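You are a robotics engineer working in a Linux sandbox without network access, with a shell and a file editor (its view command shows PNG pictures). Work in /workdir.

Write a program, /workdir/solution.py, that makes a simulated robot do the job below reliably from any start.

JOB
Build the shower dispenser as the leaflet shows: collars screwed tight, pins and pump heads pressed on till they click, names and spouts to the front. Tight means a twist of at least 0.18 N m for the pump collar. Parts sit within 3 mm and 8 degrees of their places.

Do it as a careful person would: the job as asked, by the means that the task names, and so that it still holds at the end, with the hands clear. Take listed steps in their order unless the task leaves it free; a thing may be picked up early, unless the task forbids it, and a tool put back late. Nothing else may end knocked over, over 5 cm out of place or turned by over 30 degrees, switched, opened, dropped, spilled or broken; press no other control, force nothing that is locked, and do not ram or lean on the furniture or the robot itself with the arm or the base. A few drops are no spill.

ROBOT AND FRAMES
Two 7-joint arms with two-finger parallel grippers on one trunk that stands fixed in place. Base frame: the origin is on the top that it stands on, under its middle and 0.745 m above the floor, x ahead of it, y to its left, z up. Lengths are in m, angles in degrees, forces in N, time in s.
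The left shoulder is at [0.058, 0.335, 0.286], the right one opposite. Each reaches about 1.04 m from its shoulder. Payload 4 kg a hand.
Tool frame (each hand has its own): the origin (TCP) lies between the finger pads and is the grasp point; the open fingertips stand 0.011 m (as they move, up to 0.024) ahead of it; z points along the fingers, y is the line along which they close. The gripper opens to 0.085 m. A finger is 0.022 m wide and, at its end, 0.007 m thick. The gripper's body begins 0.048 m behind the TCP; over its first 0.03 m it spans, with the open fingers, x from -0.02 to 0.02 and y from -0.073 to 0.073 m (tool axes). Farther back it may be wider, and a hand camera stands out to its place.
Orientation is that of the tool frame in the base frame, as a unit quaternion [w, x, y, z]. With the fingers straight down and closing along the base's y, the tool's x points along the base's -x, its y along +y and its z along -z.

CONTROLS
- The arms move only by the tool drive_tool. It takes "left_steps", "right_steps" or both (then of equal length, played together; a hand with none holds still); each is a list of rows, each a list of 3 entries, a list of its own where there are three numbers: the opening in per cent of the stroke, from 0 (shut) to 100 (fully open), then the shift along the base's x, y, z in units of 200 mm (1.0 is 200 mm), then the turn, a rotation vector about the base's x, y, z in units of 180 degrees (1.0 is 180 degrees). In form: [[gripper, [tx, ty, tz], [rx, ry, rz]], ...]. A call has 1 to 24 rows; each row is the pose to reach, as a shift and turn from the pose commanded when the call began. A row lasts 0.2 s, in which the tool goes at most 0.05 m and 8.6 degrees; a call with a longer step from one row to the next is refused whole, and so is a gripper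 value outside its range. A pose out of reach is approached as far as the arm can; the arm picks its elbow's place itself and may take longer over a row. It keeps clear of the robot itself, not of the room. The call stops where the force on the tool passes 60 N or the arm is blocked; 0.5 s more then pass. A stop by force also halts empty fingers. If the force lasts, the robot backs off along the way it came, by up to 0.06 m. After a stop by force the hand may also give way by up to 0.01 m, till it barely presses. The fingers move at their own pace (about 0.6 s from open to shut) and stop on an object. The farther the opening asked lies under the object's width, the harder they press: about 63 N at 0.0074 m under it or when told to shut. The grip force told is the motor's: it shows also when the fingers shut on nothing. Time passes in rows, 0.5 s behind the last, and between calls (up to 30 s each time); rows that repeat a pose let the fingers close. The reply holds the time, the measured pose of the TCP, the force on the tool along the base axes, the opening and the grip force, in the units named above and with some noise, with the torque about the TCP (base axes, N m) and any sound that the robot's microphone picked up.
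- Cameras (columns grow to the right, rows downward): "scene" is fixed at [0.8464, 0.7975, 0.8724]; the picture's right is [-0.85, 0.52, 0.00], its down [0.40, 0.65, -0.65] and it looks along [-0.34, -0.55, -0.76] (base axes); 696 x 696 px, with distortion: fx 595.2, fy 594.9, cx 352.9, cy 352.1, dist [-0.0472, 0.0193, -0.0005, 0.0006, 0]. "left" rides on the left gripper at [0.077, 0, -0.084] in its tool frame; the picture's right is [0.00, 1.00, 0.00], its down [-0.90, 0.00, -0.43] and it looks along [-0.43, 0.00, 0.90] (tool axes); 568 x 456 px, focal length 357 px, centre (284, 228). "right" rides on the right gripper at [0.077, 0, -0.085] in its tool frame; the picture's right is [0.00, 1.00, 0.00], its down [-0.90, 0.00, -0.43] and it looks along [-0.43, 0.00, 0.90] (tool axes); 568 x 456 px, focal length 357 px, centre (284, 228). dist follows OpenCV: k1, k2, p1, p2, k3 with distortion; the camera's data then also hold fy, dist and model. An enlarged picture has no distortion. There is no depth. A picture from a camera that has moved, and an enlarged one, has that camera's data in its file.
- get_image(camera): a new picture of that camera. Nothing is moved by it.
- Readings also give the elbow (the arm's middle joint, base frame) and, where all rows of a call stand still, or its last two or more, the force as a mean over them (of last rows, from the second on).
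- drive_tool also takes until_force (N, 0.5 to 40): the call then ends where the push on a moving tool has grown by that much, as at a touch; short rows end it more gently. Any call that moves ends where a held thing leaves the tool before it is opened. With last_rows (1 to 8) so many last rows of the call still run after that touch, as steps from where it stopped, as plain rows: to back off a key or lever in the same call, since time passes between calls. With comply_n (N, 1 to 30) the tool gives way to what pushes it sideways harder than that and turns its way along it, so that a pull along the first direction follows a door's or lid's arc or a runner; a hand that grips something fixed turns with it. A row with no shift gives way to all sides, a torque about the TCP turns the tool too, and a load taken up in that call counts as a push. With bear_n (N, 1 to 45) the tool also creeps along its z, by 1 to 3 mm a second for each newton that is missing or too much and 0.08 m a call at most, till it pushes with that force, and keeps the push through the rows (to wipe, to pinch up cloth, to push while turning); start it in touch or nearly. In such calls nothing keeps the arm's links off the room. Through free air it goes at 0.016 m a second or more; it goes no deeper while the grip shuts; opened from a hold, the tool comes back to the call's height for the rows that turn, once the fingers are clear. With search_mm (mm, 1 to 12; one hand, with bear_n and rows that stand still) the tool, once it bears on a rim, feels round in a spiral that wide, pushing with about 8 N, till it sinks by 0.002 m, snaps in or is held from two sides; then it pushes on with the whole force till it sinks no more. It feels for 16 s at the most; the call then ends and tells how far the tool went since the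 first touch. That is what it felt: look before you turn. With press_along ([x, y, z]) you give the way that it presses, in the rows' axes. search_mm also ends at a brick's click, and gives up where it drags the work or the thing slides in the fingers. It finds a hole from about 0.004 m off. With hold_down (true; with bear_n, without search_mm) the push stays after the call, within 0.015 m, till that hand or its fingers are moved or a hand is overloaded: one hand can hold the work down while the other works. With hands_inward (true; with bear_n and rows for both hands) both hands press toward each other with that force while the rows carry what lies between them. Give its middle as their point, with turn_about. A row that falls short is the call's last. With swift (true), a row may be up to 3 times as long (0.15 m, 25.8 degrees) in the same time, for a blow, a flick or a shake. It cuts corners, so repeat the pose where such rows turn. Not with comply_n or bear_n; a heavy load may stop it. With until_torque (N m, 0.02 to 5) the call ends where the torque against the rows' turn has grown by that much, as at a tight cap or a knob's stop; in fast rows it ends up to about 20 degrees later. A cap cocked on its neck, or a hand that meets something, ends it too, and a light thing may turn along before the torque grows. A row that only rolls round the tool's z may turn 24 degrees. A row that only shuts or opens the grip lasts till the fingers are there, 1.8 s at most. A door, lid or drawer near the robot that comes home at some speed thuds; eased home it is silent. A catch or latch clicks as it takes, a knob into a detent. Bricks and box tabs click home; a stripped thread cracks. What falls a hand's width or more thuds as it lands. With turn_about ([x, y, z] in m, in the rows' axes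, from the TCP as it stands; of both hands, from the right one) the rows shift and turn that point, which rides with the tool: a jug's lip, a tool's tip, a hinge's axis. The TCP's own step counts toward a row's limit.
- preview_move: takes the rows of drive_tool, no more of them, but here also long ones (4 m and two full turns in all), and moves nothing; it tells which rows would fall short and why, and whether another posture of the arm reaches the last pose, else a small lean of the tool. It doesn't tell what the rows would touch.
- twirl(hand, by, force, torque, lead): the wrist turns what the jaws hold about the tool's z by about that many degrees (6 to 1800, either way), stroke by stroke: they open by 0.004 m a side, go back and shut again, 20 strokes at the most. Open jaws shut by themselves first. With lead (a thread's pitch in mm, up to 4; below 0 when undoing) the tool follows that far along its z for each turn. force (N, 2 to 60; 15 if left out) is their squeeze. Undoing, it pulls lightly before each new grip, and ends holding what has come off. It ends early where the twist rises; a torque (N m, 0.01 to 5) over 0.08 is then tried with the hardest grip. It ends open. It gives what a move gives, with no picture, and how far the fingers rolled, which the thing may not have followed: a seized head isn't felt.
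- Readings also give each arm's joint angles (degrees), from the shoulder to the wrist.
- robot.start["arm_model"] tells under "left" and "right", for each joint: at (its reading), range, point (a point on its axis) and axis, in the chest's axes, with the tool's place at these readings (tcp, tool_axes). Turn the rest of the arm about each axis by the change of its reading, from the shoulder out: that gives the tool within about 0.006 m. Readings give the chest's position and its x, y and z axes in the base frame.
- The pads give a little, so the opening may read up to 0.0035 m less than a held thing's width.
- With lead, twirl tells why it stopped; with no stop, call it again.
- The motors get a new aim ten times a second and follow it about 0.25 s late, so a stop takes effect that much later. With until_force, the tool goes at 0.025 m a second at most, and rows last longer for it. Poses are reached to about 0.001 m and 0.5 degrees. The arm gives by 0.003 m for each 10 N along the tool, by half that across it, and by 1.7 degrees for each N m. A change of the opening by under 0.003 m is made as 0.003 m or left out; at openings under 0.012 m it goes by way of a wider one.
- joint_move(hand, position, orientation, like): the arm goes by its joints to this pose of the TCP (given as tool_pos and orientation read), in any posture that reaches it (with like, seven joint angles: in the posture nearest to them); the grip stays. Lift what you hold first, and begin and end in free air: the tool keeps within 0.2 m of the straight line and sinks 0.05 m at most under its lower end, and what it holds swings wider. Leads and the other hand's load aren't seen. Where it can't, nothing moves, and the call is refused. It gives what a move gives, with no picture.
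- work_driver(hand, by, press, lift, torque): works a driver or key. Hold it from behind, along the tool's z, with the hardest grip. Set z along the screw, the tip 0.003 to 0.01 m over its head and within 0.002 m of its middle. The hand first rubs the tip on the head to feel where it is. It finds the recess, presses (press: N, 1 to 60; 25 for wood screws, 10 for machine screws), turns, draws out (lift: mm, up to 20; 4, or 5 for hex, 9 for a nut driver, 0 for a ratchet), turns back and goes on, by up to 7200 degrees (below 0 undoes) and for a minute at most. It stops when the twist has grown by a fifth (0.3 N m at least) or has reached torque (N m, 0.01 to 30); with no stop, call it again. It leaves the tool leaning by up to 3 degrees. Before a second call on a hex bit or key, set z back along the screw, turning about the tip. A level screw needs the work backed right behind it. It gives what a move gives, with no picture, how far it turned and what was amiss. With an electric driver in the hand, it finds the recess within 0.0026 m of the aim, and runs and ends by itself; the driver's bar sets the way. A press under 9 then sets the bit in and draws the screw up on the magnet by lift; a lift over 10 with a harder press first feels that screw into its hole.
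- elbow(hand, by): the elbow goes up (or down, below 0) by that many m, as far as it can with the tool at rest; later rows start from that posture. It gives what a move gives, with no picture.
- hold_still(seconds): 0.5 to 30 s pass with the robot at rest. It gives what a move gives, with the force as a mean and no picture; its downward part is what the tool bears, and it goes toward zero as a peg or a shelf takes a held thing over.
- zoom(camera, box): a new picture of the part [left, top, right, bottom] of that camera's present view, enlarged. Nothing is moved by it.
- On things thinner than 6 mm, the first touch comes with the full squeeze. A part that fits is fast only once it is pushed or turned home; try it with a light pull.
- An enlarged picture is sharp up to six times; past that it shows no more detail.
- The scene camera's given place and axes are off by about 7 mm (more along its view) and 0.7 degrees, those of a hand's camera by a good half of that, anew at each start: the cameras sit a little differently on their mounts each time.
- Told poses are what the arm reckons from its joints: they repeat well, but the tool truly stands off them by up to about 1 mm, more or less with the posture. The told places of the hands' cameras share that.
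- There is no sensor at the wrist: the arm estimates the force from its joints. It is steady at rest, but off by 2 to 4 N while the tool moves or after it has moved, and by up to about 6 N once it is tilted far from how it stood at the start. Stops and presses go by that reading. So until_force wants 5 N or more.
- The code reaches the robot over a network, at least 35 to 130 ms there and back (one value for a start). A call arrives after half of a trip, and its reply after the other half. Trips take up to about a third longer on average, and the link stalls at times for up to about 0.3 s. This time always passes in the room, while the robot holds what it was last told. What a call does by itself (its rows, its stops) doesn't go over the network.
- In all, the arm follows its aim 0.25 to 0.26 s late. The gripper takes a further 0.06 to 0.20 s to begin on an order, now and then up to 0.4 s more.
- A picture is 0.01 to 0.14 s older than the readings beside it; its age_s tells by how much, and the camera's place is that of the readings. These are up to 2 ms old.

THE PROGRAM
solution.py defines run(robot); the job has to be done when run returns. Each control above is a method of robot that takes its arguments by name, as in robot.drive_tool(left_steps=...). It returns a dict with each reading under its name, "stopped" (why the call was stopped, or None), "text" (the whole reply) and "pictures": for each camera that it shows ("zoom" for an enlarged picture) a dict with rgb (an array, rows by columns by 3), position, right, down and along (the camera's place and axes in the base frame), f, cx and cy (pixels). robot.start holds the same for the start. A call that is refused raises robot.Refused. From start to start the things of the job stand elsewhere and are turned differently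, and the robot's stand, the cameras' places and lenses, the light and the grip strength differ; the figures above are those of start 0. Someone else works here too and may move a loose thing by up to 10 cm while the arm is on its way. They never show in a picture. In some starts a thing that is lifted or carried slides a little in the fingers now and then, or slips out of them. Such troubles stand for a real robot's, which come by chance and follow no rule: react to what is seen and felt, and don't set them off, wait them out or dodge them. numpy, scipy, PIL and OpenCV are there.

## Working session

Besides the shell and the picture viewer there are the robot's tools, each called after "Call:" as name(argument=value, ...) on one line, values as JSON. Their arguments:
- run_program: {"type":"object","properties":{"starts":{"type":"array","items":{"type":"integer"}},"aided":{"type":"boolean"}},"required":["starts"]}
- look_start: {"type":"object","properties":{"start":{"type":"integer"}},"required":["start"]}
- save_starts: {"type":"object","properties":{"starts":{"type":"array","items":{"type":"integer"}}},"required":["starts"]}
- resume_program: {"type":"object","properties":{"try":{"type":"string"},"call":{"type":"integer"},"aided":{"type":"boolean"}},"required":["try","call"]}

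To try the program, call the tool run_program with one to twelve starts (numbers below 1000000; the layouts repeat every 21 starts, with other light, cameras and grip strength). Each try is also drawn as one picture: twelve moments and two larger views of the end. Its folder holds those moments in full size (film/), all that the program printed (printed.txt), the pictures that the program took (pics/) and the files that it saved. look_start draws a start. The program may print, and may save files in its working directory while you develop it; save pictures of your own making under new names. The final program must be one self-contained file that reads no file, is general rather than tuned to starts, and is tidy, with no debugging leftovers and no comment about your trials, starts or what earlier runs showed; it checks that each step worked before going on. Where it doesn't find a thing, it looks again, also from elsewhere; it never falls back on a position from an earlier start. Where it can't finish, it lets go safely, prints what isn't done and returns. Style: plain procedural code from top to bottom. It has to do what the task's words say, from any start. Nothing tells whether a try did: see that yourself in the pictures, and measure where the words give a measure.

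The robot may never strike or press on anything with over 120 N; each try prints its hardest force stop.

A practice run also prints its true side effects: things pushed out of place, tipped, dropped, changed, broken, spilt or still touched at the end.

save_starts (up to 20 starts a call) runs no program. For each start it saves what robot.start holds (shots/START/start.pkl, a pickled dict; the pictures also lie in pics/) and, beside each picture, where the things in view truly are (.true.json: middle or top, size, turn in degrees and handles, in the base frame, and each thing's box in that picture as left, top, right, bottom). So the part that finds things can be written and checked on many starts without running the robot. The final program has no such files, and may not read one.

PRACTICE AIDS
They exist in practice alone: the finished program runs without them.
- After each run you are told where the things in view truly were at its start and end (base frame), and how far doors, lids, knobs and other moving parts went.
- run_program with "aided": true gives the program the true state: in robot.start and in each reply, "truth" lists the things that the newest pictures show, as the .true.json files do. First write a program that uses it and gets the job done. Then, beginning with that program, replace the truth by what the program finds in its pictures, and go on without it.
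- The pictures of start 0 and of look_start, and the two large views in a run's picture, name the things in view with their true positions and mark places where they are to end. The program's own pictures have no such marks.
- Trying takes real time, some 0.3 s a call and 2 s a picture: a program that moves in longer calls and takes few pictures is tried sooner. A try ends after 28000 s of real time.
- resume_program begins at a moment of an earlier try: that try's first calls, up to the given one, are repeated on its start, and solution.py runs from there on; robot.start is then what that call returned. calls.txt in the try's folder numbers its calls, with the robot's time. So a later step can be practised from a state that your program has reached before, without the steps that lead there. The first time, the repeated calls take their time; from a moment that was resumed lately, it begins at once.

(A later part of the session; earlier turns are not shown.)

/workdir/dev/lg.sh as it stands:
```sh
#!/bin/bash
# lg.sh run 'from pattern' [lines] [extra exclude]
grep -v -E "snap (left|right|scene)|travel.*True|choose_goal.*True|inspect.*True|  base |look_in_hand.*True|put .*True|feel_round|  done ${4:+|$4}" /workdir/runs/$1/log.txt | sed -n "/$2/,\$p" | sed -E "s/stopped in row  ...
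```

```bash
cd /workdir; dev/lg.sh 022_start19 'get_ready' 40 | cut -c1-170; grep -c . runs/022_start19/log.txt
```

```text
 134 212.8 get_ready <__main__.Robot object at 0x7ff85b3b67b0> -> True cpu143.2
 134 212.8 [420.93 87.32 12. 0. 0. -45.01] [-3.1 -0.46 -2.99 0.82 -0.07 -0.1 ] [ 0.97 2.06 1.25 -0.02 -0.05 -0.08]
 134 212.8 drip trough W[ 33.3 -260.4 -0.1 0. -0. 179.9] [0] False
 134 212.8 drip grid W[ 107.3 -260.6 0.1 0.1 0.1 -180. ] [0] False
 134 212.8 green name plate W[ 170.4 -340.3 0. -0. -0.1 -0.5] [0] False
 134 212.8 orange name plate W[ 170.4 -175.9 0. 0. -0.1 -0.3] [0] False
 134 212.8 blue name plate W[ 170.4 -258.1 0. -0. -0.1 -0.4] [0] False
 134 212.8 green bottle W[ -39.9 -243.3 -0. -0.1 0.1 105.3] [0] False
 134 212.8 orange bottle W[ -65.9 -349.5 -0. -0.1 0.1 88.5] [0] False
 134 212.8 blue bottle W[ -34.9 -175.3 -0.1 -0.1 0.1 89.9] [0] False
 134 212.8 locking bar W[ 155.3 -0.2 10.1 0.1 0.1 -180. ] [0] False
 134 212.8 first pin W[180.4 265.8 23. 0. -0. -0. ] [0] False
 134 212.8 second pin W[194.6 200.4 7.5 -0. 89.6 -40.4] [1] False
 134 212.8 pump green bottle W[-35.3 257.7 98. 0.1 -0.1 -0. ] [0] False
 134 212.8 pump orange bottle W[-35.3 340. 98. 0.2 -0.1 -0. ] [0] False
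 134 212.8 pump blue bottle W[-35.3 175.4 98. 0.1 -0. -0. ] [0] False
 134 212.8 collar green bottle W[ 17.4 259.9 0. 0. 0. 0. ] [0] False
 134 212.8 collar orange bottle W[ 30.4 175.6 0. -0. -0. 0. ] [0] False
 134 212.8 collar blue bottle W[ 30. 339.8 0. -0. -0. 0. ] [0] False
 134 212.8 head green bottle W[ 90.1 257.9 0. -0. -0. -0. ] [0] False
 134 212.8 head orange bottle W[ 90.2 340.2 0. -0. -0. -0.1] [0] False
 134 212.8 head blue bottle W[ 89.4 175.6 -0. 0. 0. 0. ] [0] False
 134 212.8 empty tube None [] True
 134 212.8 ===== drip trough
 134 212.8 plan drip trough ('left', '3.4', 19.0, 'W[ 53.8 -248.4 31.8 -180. 0. 89.9]', 'W[ 80.9 12. 37.9 180. 0. 90. ]', '0.0', False)
 136 220.7 ## joint_move {'stopped': 'stopped (left hand): the arm was blocked (hand on something outside); the commanded pose is now the measured o',
 136 220.7 MOVED joint_move refill bottle [ -41. -242. 52.] -> [ 10. -260. 52.] tilt 0 0 yaw -30.0 -39.0 in tool [ 337. -98. -248.] dist 380
 136 220.7 MOVED joint_move name plate [ 169. -339. 15.] -> [ 201. -388. 15.] tilt 0 0 yaw 45.0 36.0 in tool [ 422. -34. -299.] dist 575
 136 220.7 MOVED joint_move dosing pump [-36. 176. 66.] -> [ 80. 152. 66.] tilt 0 0 yaw 45.0 36.0 in tool [ 365. -298. -332.] dist 194
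 136 220.7 MOVED joint_move refill bottle [ -67. -349. 52.] -> [ -33. -360. 52.] tilt 0 0 yaw 134.0 125.0 in tool [ 320. -50. -218.] dist 468
 136 220.7 MOVED joint_move name plate [ 169. -257. 15.] -> [ 227. -226. 15.] tilt 0 0 yaw 45.0 36.0 in tool [ 508. -75. -332.] dist 466
 136 220.7 MOVED joint_move dosing pump [-36. 258. 66.] -> [ 94. 233. 66.] tilt 0 0 yaw 45.0 36.0 in tool [ 371. -335. -349.] dist 241
 136 220.7 MOVED joint_move refill bottle [ -36. -175. 52.] -> [ 25. -193. 52.] tilt 0 0 yaw 45.0 36.0 in tool [ 344. -130. -263.] dist 323
 136 220.7 MOVED joint_move name plate [ 169. -339. 15.] -> [ 214. -307. 15.] tilt 0 0 yaw 45.0 36.0 in tool [ 502. -38. -315.] dist 517
 136 220.7 MOVED joint_move dosing pump [-36. 340. 66.] -> [106. 314. 66.] tilt 0 0 yaw 45.0 36.0 in tool [ 377. -374. -365.] dist 303
 136 220.7 MOVED joint_move locking bar [154. 1. 13.] -> [238. -50. 13.] tilt 0 0 yaw 45.0 36.0 in tool [ 441. -193. -361.] dist 378
 136 220.7 MOVED joint_move drip trough [ 32. -260. 8.] -> [ 79. -288. 8.] tilt 0 0 yaw 45.0 36.0 in tool [ 374. -73. -271.] dist 440
 136 220.7 MOVED joint_move drip grid [ 106. -259. 11.] -> [ 151. -299. 11.] tilt 0 0 yaw 45.0 36.0 in tool [ 403. -73. -294.] dist 479
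 136 220.7 MOVED joint_move pump collar [ 29. 176. 10.] -> [143. 143. 10.] tilt 0 0 yaw 45.0 36.0 in tool [ 403. -279. -357.] dist 273
 136 220.7 MOVED joint_move pump head [108. 175. 9.] -> [221. 130. 9.] tilt 0 0 yaw 45.0 36.0 in tool [ 435. -274. -382.] dist 338
1960
```

```bash
cd /workdir; grep -E "^ *(1[0-3][0-9]) " runs/022_start19/log.txt | grep -v -E "MOVED|W\[.*\] \[|recognise" | cut -c1-190 | tail -32; grep -n -E "^13[3-7] " runs/022_start19/texts.txt | cut -c1-900; ls runs/022_start19 | grep -v pkl
```

```text
 119  186.0     snap left #93 f1878
 120  186.0     snap left #94 f2134
 121  186.0     snap left #95 f1507
 121  186.0    seek collar of the blue bottle left arr(47, 3) 0.72 False -> False cpu4.9
 122  202.3     travel left W[ -5.5 330.8 253.9 158.  -23.9  24.3] -> True cpu0.0
 122  202.3    look_from [633.08 228.71  12.  ] 380 0 -> left cpu0.1
 124  203.4    snap left #96 f357
 125  203.4     snap left #97 f1466
 126  203.4     snap left #98 f1428
 127  203.4     snap left #99 f1560
 128  203.4     snap left #100 f1748
 129  203.4     snap left #101 f1300
 129  203.4    seek collar of the blue bottle left arr(28, 3) 0.72 False -> True cpu4.2
 129  203.4   find collar of the blue bottle -> True cpu75.6
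 130  211.7    travel left W[-570.5  224.4  418.   180.     0.   115. ] -> True cpu0.0
 132  212.8    snap scene #102 f668
 133  212.8     snap scene #103 f3600
 134  212.8     snap scene #104 f3574
 134  212.8    seek empty tube scene arr(28, 3) -> False cpu0.6
 134  212.8    seek empty tube scene arr(47, 3) -> False cpu0.1
 134  212.8   survey (empty tube) -> None cpu0.8
 134  212.8  get_ready <__main__.Robot object at 0x7ff85b3b67b0> -> True cpu143.2
 134  212.8  [420.93  87.32  12.     0.     0.   -45.01] [-3.1  -0.46 -2.99  0.82 -0.07 -0.1 ] [ 0.97  2.06  1.25 -0.02 -0.05 -0.08]
 134  212.8  empty tube None [] True
 134  212.8  ===== drip trough
 134  212.8  plan drip trough ('left', '3.4', 19.0, 'W[  53.8 -248.4   31.8 -180.     0.    89.9]', 'W[ 80.9  12.   37.9 180.    0.   90. ]', '0.0', False) cpu0.5
 136  220.7   ## joint_move {'stopped': 'stopped (left hand): the arm was blocked (hand on something outside); the commanded pose is now the measured o', 'stopped (left hand)': 'the arm was 
 136  220.7  travel left W[  53.8 -248.4  101.8 -180.     0.    89.9] -> False cpu0.0
 136  220.7  plan drip trough ('left', '3.5', 19.0, 'W[  53.8 -272.4   31.8  180.    -0.   -90.1]', 'W[ 80.9 -12.   37.9 180.    0.  -90. ]', '0.0', False) cpu0.1
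 138  225.6   ## joint_move {'stopped': 'stopped (left hand): the arm was blocked (hand on something outside); the commanded pose is now the measured o', 'stopped (left hand)': 'the arm was 
 138  225.6  travel left W[  53.8 -272.4  101.8  180.    -0.   -90.1] -> False cpu0.1
 138  225.6  plan drip trough ('right', '6.0', 19.0, 'W[  53.8 -248.4   31.8 -180.     0.    89.9]', 'W[ 80.9  12.   37.9 180.    0.   90. ]', '0.0', False) cpu1.3
618:135 drive_tool {} time_s: 215.7
640:136 joint_move {'hand': 'left', 'position': [0.2832939520473617, -0.12632459862258782, 0.17999965779861254], 'orientation': [np.float64(9.704829783524298e-05), np.float64(0.924083802816322), np.float64(0.38218971176190597), np.float64(-0.00037440286331261375)], 'like': [63.74535401665152, 33.23782978385857, 0.002377215821634258, 84.89648271594979, -0.04848338048182597, 61.8656532539645, -108.66081146558362]} time_s: 220.7
661:137 drive_tool {} time_s: 221.7
log.txt
pics
printed.txt
solution.py
texts.txt
```

```bash
cd /workdir && wc -l dev/p*.py && ls runs | tail -20
```

```text
     8 dev/p0_head.py
   211 dev/p1_geom.py
   145 dev/p2_parts.py
   164 dev/p3_fit.py
   135 dev/p3b_search.py
   113 dev/p4_arm.py
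   207 dev/p5_move.py
   427 dev/p6_look.py
   196 dev/p7_plan.py
   455 dev/p8_work.py
    98 dev/p9_run.py
  2159 total
020_start3
020_start5
020_start7
020_start8
021_start12
021_start13
021_start15
021_start17
021_start19
021_start5
022_start0
022_start12
022_start15
022_start16
022_start17
022_start19
022_start4
022_start5
022_start6
022_start9
```

```bash
cd /workdir && cat dev/p0_head.py dev/p4_arm.py dev/p5_move.py
```

```text
"""Builds the shower dispenser as its leaflet shows. Lengths are in mm and angles in degrees."""
import itertools
import re

import cv2
import numpy as np
from scipy.spatial.transform import Rotation

# ---------------------------------------------------------------- the arms

HANDS = ('left', 'right')
SWIVELS = np.arange(-60, 61, 12)
STATE = {}
ARMS = {}


def command(name, **arguments):
    reply = getattr(STATE['robot'], name)(**arguments)
    STATE['clicks'] += 'snap' in str(reply.get('heard')) or 'click' in str(reply.get('heard'))
    if 'time_s' in reply:
        STATE.update(reply=reply, steady=name == 'hold_still')
    return reply


def tool(hand):
    w, x, y, z = STATE['reply'][hand + '_orientation']
    return frame(np.array(STATE['reply'][hand + '_tool_pos']) * 1000, Rotation.from_quat([x, y, z, w]).as_matrix())


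def joints(hand):
    return np.array(STATE['reply'][hand + '_joint angles'], float)


def width(hand):
    return STATE['reply'][hand + '_gripper_width'] * 1000


def forward(hand, q):
    """Tool frames, joint points and joint axes for rows of joint angles."""
    arm, q = ARMS[hand], np.atleast_2d(q)
    R, p = np.tile(np.eye(3), (len(q), 1, 1)), np.zeros((len(q), 3))
    points, axes = [], []
    for point, axis, change in zip(arm['point'], arm['axis'], np.radians(q - arm['at']).T):
        points.append(R @ point + p)
        axes.append(R @ axis)
        K = np.cross(np.eye(3), axis)
        R = R @ (np.eye(3) + np.sin(change)[:, None, None] * K + (1 - np.cos(change))[:, None, None] * (K @ K))
        p = points[-1] - R @ point
    T = np.tile(np.eye(4), (len(q), 1, 1))
    T[:, :3, :3], T[:, :3, 3] = R, p
    return T @ arm['tool'], np.stack(points, 1), np.stack(axes, 1)


def read_arms(start):
    """Take over the arms' models, and the lengths and senses that they have when stretched upright."""
    chest = frame(np.array(start['chest position']) * 1000, np.array(start['chest axes']).T)
    for hand in HANDS:
        model = start['arm_model'][hand]
        rot = Rotation.from_matrix(np.array(model['tool_axes']).T).as_matrix()
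        arm = ARMS[hand] = dict(at=np.array(model['at']), range=np.array(model['range']), axis=unit(np.array(model['axis']) @ chest[:3, :3].T),
                                point=apply(chest, np.array(model['point']) * 1000), tool=chest @ frame(np.array(model['tcp']) * 1000, rot))
        T, points, axes = (a[0] for a in forward(hand, np.zeros(7)))
        arm.update(shoulder=np.r_[points[0, :2], points[1, 2]], lengths=np.diff([points[1, 2], points[3, 2], points[5, 2], T[2, 3]]),
                   sense=np.sign(axes[np.arange(7), [2, 1, 2, 1, 2, 1, 2]]), upright=T[:3, :3], aim=tool(hand), opening=STROKE)


def settle(hand, q, T, rounds=3):
    """The joint angles nearest to the rows of q that put the tool at T."""
    for _ in range(rounds):
        now, points, axes = forward(hand, q)
        spin = Rotation.from_matrix(T[:3, :3] @ now[:, :3, :3].transpose(0, 2, 1)).as_rotvec()
        error = np.concatenate([T[:3, 3] - now[:, :3, 3], spin * 300], 1)
        J = np.concatenate([np.cross(axes, now[:, None, :3, 3] - points), axes * 300], 2)
        q = q + np.degrees(J @ np.linalg.solve(J.transpose(0, 2, 1) @ J + 25 * np.eye(6), error[..., None]))[..., 0]
    return q


def room(hand, q):
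    """How far the nearest joint is from its limit."""
    limits = ARMS[hand]['range']
    return np.minimum(q - limits[:, 0], limits[:, 1] - q).min(-1)


def zyz(R):
    outer = np.arctan2(R[:, 1, 2], R[:, 0, 2])
    middle = np.arccos(np.clip(R[:, 2, 2], -1, 1))
    both = np.arctan2(R[:, 1, 0] - R[:, 0, 1], R[:, 0, 0] + R[:, 1, 1])
    angles = np.degrees(np.column_stack([outer, middle, both - outer]))
    return angles, angles * [1, -1, 1] + [180, 0, 180]


def postures(hand, T):
    """Elbow-up joint angles that reach T, with a cost for each, the cheapest first."""
    arm = ARMS[hand]
    upper, lower, last = arm['lengths']
    reach = T[:3, 3] - last * T[:3, 2] - arm['shoulder']
    far, along = np.linalg.norm(reach), unit(reach)
    if not upper - lower + 50 < far < upper + lower - 8:
        return np.zeros((0, 7)), np.zeros(0)
    side = unit(np.cross([0, 0, 1], along))
    swivel = np.radians(SWIVELS)[:, None]
    out = np.cos(swivel) * np.cross(along, side) + np.sin(swivel) * side
    lift = np.arccos((upper ** 2 + far ** 2 - lower ** 2) / (2 * upper * far))
    bend = 180 - np.degrees(np.arccos((upper ** 2 + lower ** 2 - far ** 2) / (2 * upper * lower)))
    z, y = np.cos(lift) * along + np.sin(lift) * out, np.cross(out, along)
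    R = np.stack([np.cross(y, z), y, z], 2)
    wrists = zyz((R @ turn('y', bend)[:3, :3]).transpose(0, 2, 1) @ T[:3, :3] @ arm['upright'].T)
    q = np.vstack([np.column_stack([s, np.full(len(s), bend), w]) for s in zyz(R) for w in wrists])
    q, swivel = wrap(q * arm['sense']), np.tile(SWIVELS, 4)
    ok = (room(hand, q) > 0) & (np.abs(q[:, 2]) < 110)
    if not ok.any():
        return np.zeros((0, 7)), np.zeros(0)
    q, swivel = settle(hand, q[ok], T), swivel[ok]
    spare = room(hand, q)
    cost = (swivel / 40) ** 2 + (np.maximum(35 - spare, 0) / 18) ** 2 + (np.maximum(25 - np.abs(q[:, 5]), 0) / 12) ** 2 + (q[:, 4] / 150) ** 2
    near = np.linalg.norm(apply(T, lattice([0], [0], (0, -100, -200)))[:, :2] - arm['shoulder'][:2], axis=1).min()
    cost += (max(45 - bend, 0) / 16) ** 2 + (max(240 - near, 0) / 25) ** 2
    order = [i for i in np.argsort(cost) if spare[i] > 4]
    return q[order], cost[order]


# ---------------------------------------------------------------- what stands where

FIXED = {}
PARTS = []
CLOUDS = {}
TABLE = [box(-1500, 1500, -1500, 1500, -100, 0)], np.eye(4)
BEHIND_TRUNK = [box(-1000, -20, -28, 28, 0, 1200)], np.eye(4)


def standing(*skip):
    """Solids and poses of all that is known to stand on the table, but for the given parts and their holders."""
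    rest_of_kit = [p for p in PARTS if not any(p is s for s in skip)]
    return (list(FIXED.values()) + [(p['body']['solids'], p['pose']) for p in rest_of_kit if p['pose'] is not None]
            + [p['holder'] for p in rest_of_kit if p['holder']])


def support(point, margin=0.0):
    """The height of the mat or the table under a point, with the mat taken as wider by a margin."""
    mat, (x, y, _) = MAT['solids'][0], apply(inverse(FIXED['mat'][1]), point)
    return MAT_TOP if mat['lo'][0] - margin < x < mat['hi'][0] + margin and abs(y) < mat['hi'][1] + margin else 0.0


def arm_points(hand, q):
    """Points along the upper arm, the forearm and the wrist for rows of joint angles."""
    T, points, _ = forward(hand, q)
    knots = [points[:, 1], points[:, 3], points[:, 5], T[:, :3, 3] - 200 * T[:, :3, 2]]
    spans = (np.linspace(0.35, 1, 7), np.linspace(0.1, 1, 8), np.linspace(0.3, 1, 3))
    return np.concatenate([a + k * (b - a) for a, b, span in zip(knots, knots[1:], spans) for k in span])


def arm_solids(hand):
    links = [box(x - 45, x + 45, y - 45, y + 45, z - 45, z + 45) for x, y, z in arm_points(hand, joints(hand))]
    return [(links, np.eye(4)), (HAND + fingers(width(hand)), tool(hand))]


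def robot_feet():
    return [(TRUNK, np.eye(4))] + [([rod(48, 0, 330, *arm['shoulder'][:2])], np.eye(4)) for arm in ARMS.values()]


def surroundings(part=None):
    """All that a hand has to keep clear of while it holds or grips the part, but for the other arm."""
    return standing(part) + ([part['holder']] if part and part['holder'] else []) + [TABLE, BEHIND_TRUNK] + robot_feet()


def obstacles(hand, part=None):
    return surroundings(part) + arm_solids(HANDS[hand == 'left'])


def hand_cloud(opening):
    """Points on the gripper in the tool frame, each with the room that it needs."""
    key = round(opening * 2) / 2
    if key not in CLOUDS:
        solids = fingers(key)
        tips = [s for s in solids if s['hi'][2] > fingertip(key) - 10]
        groups = (skin(tips, 3.5), 0), (skin([s for s in solids if s['hi'][2] < fingertip(key) - 10], 8), 2), (skin(HAND, 12), 6)
        CLOUDS[key] = np.vstack([np.column_stack([points, np.full(len(points), need)]) for points, need in groups])
    return CLOUDS[key]


def clearance(cloud, world, enough=25.0):
    """The least room between points, each with its need, and the solids of the world; enough at the most."""
    least, low, high = enough, (cloud[:, :3] - cloud[:, 3:]).min(0), (cloud[:, :3] + cloud[:, 3:]).max(0)
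    for solids, T in world:
        hull = bounds(solids)
        reach = apply(T, corners(hull))
        if (reach.min(0) > high + least).any() or (reach.max(0) < low - least).any():
            continue
        near = cloud[cloud[:, 2] - cloud[:, 3] < reach[:, 2].max() + least]
        local = apply(inverse(T), near[:, :3])
        close = -depth_in(hull, local) - near[:, 3] < least
        if close.any():
            least = min(least, *((-depth_in(s, local[close]) - near[close, 3]).min() for s in solids if not s['cut']))
    return float(least)


def distances(points, world):
    """How far each point is from the nearest solid of the world, or 50 mm at the most."""
    least = np.full(len(points), 50.0)
    for solids, T in world:
        local = apply(inverse(T), points)
        if depth_in(bounds(solids), local).max() > -50:
            least = np.min([least] + [-depth_in(s, local) for s in solids if not s['cut']], 0)
    return least


def part_cloud(part, step=6):
    points = skin(part['body']['solids'], step)
    return np.column_stack([points, np.zeros(len(points))])


def placed(cloud, poses):
    return np.vstack([np.column_stack([apply(T, cloud[:, :3]), cloud[:, 3]]) for T in poses])


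def arm_cloud(hand, q):
    points = arm_points(hand, q)
    return np.column_stack([points, np.full(len(points), 60)])


# ---------------------------------------------------------------- moving

def drive(hand, poses, **options):
    """Lead the tool through the poses, one a row. Gives why it was stopped, or None."""
    arm = ARMS[hand]
    for row in range(0, len(poses), 24):
        aim, chunk = arm['aim'], poses[row:row + 24]
        rows = [[float(np.clip(arm['opening'] / STROKE * 100, 0, 100)), ((T[:3, 3] - aim[:3, 3]) / 200).tolist(),
                 (rotvec(T[:3, :3] @ aim[:3, :3].T) / np.pi).tolist()] for T in chunk]
        stopped = command('drive_tool', **{hand + '_steps': rows}, **options)['stopped']
        arm['aim'] = tool(hand) if stopped else chunk[-1]
        if stopped:
            return stopped
    return None


def glide(hand, T, pace=35.0, **options):
    """Go straight to T, by pace mm a row."""
    start = ARMS[hand]['aim']
    far, turned = gap(start, T)
    count = int(max(far / pace, turned / 7)) + 1
    return drive(hand, [between(start, T, (k + 1) / count) for k in range(count)], **options)


def set_opening(hand, opening):
    ARMS[hand]['opening'] = float(np.clip(opening, 0, STROKE))
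    drive(hand, [ARMS[hand]['aim']])


def open_to(hand, opening):
    if abs(opening - ARMS[hand]['opening']) > 2:
        set_opening(hand, opening)


def swing(hand, q, halvings=2):
    """Go by the joints to the posture q, in halves where the whole way is refused. Gives why it was stopped, or None."""
    T = forward(hand, q)[0][0]
    x, y, z, w = Rotation.from_matrix(T[:3, :3]).as_quat()
    try:
        stopped = command('joint_move', hand=hand, position=(T[:3, 3] / 1000).tolist(), orientation=[w, x, y, z], like=q.tolist())['stopped']
    except STATE['robot'].Refused:
        if not halvings:
            return 'refused'
        return swing(hand, (q + joints(hand)) / 2, halvings - 1) or swing(hand, q, halvings - 1)
    ARMS[hand]['aim'] = tool(hand) if stopped else T
    return stopped


def lifted(hand, q, level):
    """The posture like q with the tool at the level, drawn in toward the shoulder as far as its reach asks."""
    arm, T = ARMS[hand], forward(hand, q)[0][0]
    if level < T[2, 3] + 1:
        return q
    goal = raised(T, level - T[2, 3])
    wrist = goal[:3, 3] - arm['lengths'][2] * goal[:3, 2] - arm['shoulder']
    spare = np.sqrt(max((arm['lengths'][:2].sum() - 10) ** 2 - wrist[2] ** 2, 0)) - np.linalg.norm(wrist[:2])
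    goal[:2, 3] += min(spare, 0) * unit(wrist[:2])
    for share in (0.33, 0.67, 1):
        q = settle(hand, np.atleast_2d(q), between(T, goal, share), 2)[0]
    return q


def way_room(hand, a, b, cloud, world):
    """The least room on the way by the joints from posture a to posture b."""
    path = a + np.linspace(0, 1, int(np.abs(b - a).max() / 3) + 4)[:, None] * (b - a)
    if room(hand, b) < min(room(hand, a), 1) - 0.1:
        return -100.0
    least = clearance(arm_cloud(hand, path), world)
    return least if least < 0 else min(least, clearance(placed(cloud, forward(hand, path)[0]), world))


def travel(hand, T, part=None):
    """Bring the tool to T over all that is known, with the part that it holds. Tells whether it got there."""
    world, here, start = obstacles(hand, part), tool(hand), joints(hand)
    cloud = hand_cloud(width(hand))[::3]
    if part:
        cloud = np.vstack([cloud, placed(part_cloud(part, 8), [part['grip']])])
    far, turned = gap(here, T)
    if far < 90 and turned < 25:
        end = settle(hand, start[None], T)[0]
        if room(hand, end) > 8 and way_room(hand, start, end, cloud, world) > (2 if far < 25 else 6):
            return not glide(hand, T)
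    options, costs = postures(hand, T)
    options = options[np.argsort(costs + np.abs(options - start).max(1) / 150)]
    options = [q for q in options[:12] if clearance(arm_cloud(hand, q), world) > 0][:4]
    best, route = 2.0, None
    levels = [(z, z) for z in (0, 110, 145) * bool(part) + (180, 220, 270, 330, 400, 480)] + [(220, 0), (0, 220), (400, 0), (0, 400)]
    for (up, down), end in itertools.product(levels, options):
        a, b = lifted(hand, start, up), lifted(hand, end, down)
        least = way_room(hand, a, b, cloud, world)
        if least > best and min(way_room(hand, start, a, cloud, world), way_room(hand, b, end, cloud, world)) > -6:
            best, route = least, (a, b)
            if least > 16:
                break
    if route is None:
        return False
    if route[0] is not start and glide(hand, forward(hand, route[0])[0][0]):
        return False
    if swing(hand, route[1]):
        return False
    return not (gap(ARMS[hand]['aim'], T)[0] > 0.5 and glide(hand, T))


def park(hand):
    """Take an arm up and aside, out of the other arm's way and of the scene camera's view."""
    shoulder = ARMS[hand]['shoulder']
    T = shift(shoulder[0], shoulder[1], 430) @ turn('z', 70 * np.sign(shoulder[1])) @ shift(340, 0, 0) @ turn('z', 180) @ DOWN
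    return gap(tool(hand), T)[0] < 5 or travel(hand, T)
```

```bash
cd /workdir && sed -n 600,680p runs/022_start19/texts.txt | cut -c1-420
```

```text
left_ft_force: [3.0, -0.6, -1.6]
left_mean force: [3.05, -0.66, -1.59]
left_moment: [0.21, 0.39, -0.06]
left_gripper_width: 0.0848
left_gripper_force: 0.1
left_joint angles: [-69.5, 3.8, 1.0, 80.1, -0.2, 96.2, 0.7]
left_elbow: [0.065, 0.3579, 0.706]
right_tool_pos: [0.1768, -0.6494, 0.4299]
right_orientation: [-0.001, 0.819, -0.574, -0.001]
right_ft_force: [-0.3, 1.3, -0.2]
right_mean force: [-0.3, 1.34, -0.17]
right_moment: [-0.07, 0.12, 0.22]
right_gripper_width: 0.0852
right_gripper_force: 0.1
right_joint angles: [-67.9, 3.8, 2.4, 80.1, -0.1, 96.3, 0.3]
right_elbow: [0.0659, -0.358, 0.706]
chest position: [-0.0, -0.0001, 0.2858]
chest axes: [[1.0, 0.0, 0.0], [0.0, 1.0, 0.0], [0.0, 0.0, 1.0]]
135 drive_tool {} time_s: 215.7
left_tool_pos: [0.1762, 0.6498, 0.4299]
left_orientation: [0.002, 0.82, 0.572, 0.0]
left_ft_force: [2.6, -0.5, -1.7]
left_mean force: [2.78, -0.52, -1.76]
left_moment: [0.17, 0.36, -0.12]
left_gripper_width: 0.0192
left_gripper_force: 0.1
left_joint angles: [-69.5, 3.8, 1.0, 80.1, -0.3, 96.2, 0.7]
left_elbow: [0.065, 0.3579, 0.706]
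right_tool_pos: [0.1768, -0.6494, 0.4299]
right_orientation: [-0.001, 0.819, -0.574, -0.001]
right_ft_force: [-0.3, 1.3, -0.2]
right_mean force: [-0.32, 1.31, -0.17]
right_moment: [-0.06, 0.11, 0.21]
right_gripper_width: 0.0852
right_gripper_force: 0.1
right_joint angles: [-67.9, 3.8, 2.4, 80.1, -0.1, 96.3, 0.3]
right_elbow: [0.0659, -0.358, 0.706]
left joints allow a turn about the tool's z of: [170.0, -170.0]
chest position: [-0.0, -0.0001, 0.2858]
chest axes: [[1.0, 0.0, 0.0], [0.0, 1.0, 0.0], [0.0, 0.0, 1.0]]
136 joint_move {'hand': 'left', 'position': [0.2832939520473617, -0.12632459862258782, 0.17999965779861254], 'orientation': [np.float64(9.704829783524298e-05), np.float64(0.924083802816322), np.float64(0.38218971176190597), np.float64(-0.00037440286331261375)], 'like': [63.74535401665152, 33.23782978385857, 0.002377215821634258, 84.89648271594979, -0.04848338048182597, 61.8656532539645, -108.66081146558362]} time_s: 
left_tool_pos: [0.4304, 0.21, 0.1706]
left_orientation: [-0.121, 0.936, 0.296, -0.148]
left_ft_force: [-0.2, -1.2, 0.2]
left_moment: [0.18, -0.04, -0.03]
left_gripper_width: 0.0192
left_gripper_force: 0.0
left_joint angles: [15.8, 35.4, -4.4, 87.9, 3.2, 78.9, -56.3]
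left_elbow: [0.2948, 0.2681, 0.6289]
right_tool_pos: [0.1762, -0.6499, 0.4298]
right_orientation: [-0.001, 0.819, -0.574, -0.001]
right_ft_force: [1.1, -0.3, 0.1]
right_moment: [0.08, 0.03, 0.0]
right_gripper_width: 0.0852
right_gripper_force: 0.0
right_joint angles: [-67.9, 3.8, 2.4, 80.1, -0.1, 96.3, 0.3]
right_elbow: [0.065, -0.358, 0.706]
chest position: [-0.0001, -0.0004, 0.2858]
chest axes: [[1.0, -0.0006, 0.0001], [0.0006, 1.0, 0.0001], [-0.0001, -0.0001, 1.0]]
stops so far: 1
stopped (left hand): the arm was blocked (hand on something outside); the commanded pose is now the measured one
137 drive_tool {} time_s: 221.7
left_tool_pos: [0.432, 0.2144, 0.1814]
left_orientation: [-0.125, 0.936, 0.297, -0.139]
left_ft_force: [0.0, -0.7, -1.5]
left_moment: [0.09, 0.14, -0.08]
left_gripper_width: 0.0192
left_gripper_force: 0.0
left_joint angles: [16.2, 34.2, -4.1, 87.6, 3.9, 79.8, -56.6]
left_elbow: [0.288, 0.2691, 0.634]
right_tool_pos: [0.1769, -0.6492, 0.43]
right_orientation: [-0.001, 0.819, -0.574, -0.001]
right_ft_force: [0.4, 0.9, 0.6]
right_moment: [-0.08, 0.0, -0.01]
right_gripper_width: 0.0852
right_gripper_force: 0.0
right_joint angles: [-67.9, 3.8, 2.4, 80.1, -0.1, 96.3, 0.3]
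right_elbow: [0.066, -0.358, 0.706]
left joints allow a turn about the tool's z of: [290.0, -180.0]
chest position: [-0.0, -0.0001, 0.2858]
chest axes: [[1.0, 0.0, 0.0], [0.0, 1.0, 0.0], [0.0, 0.0, 1.0]]
```

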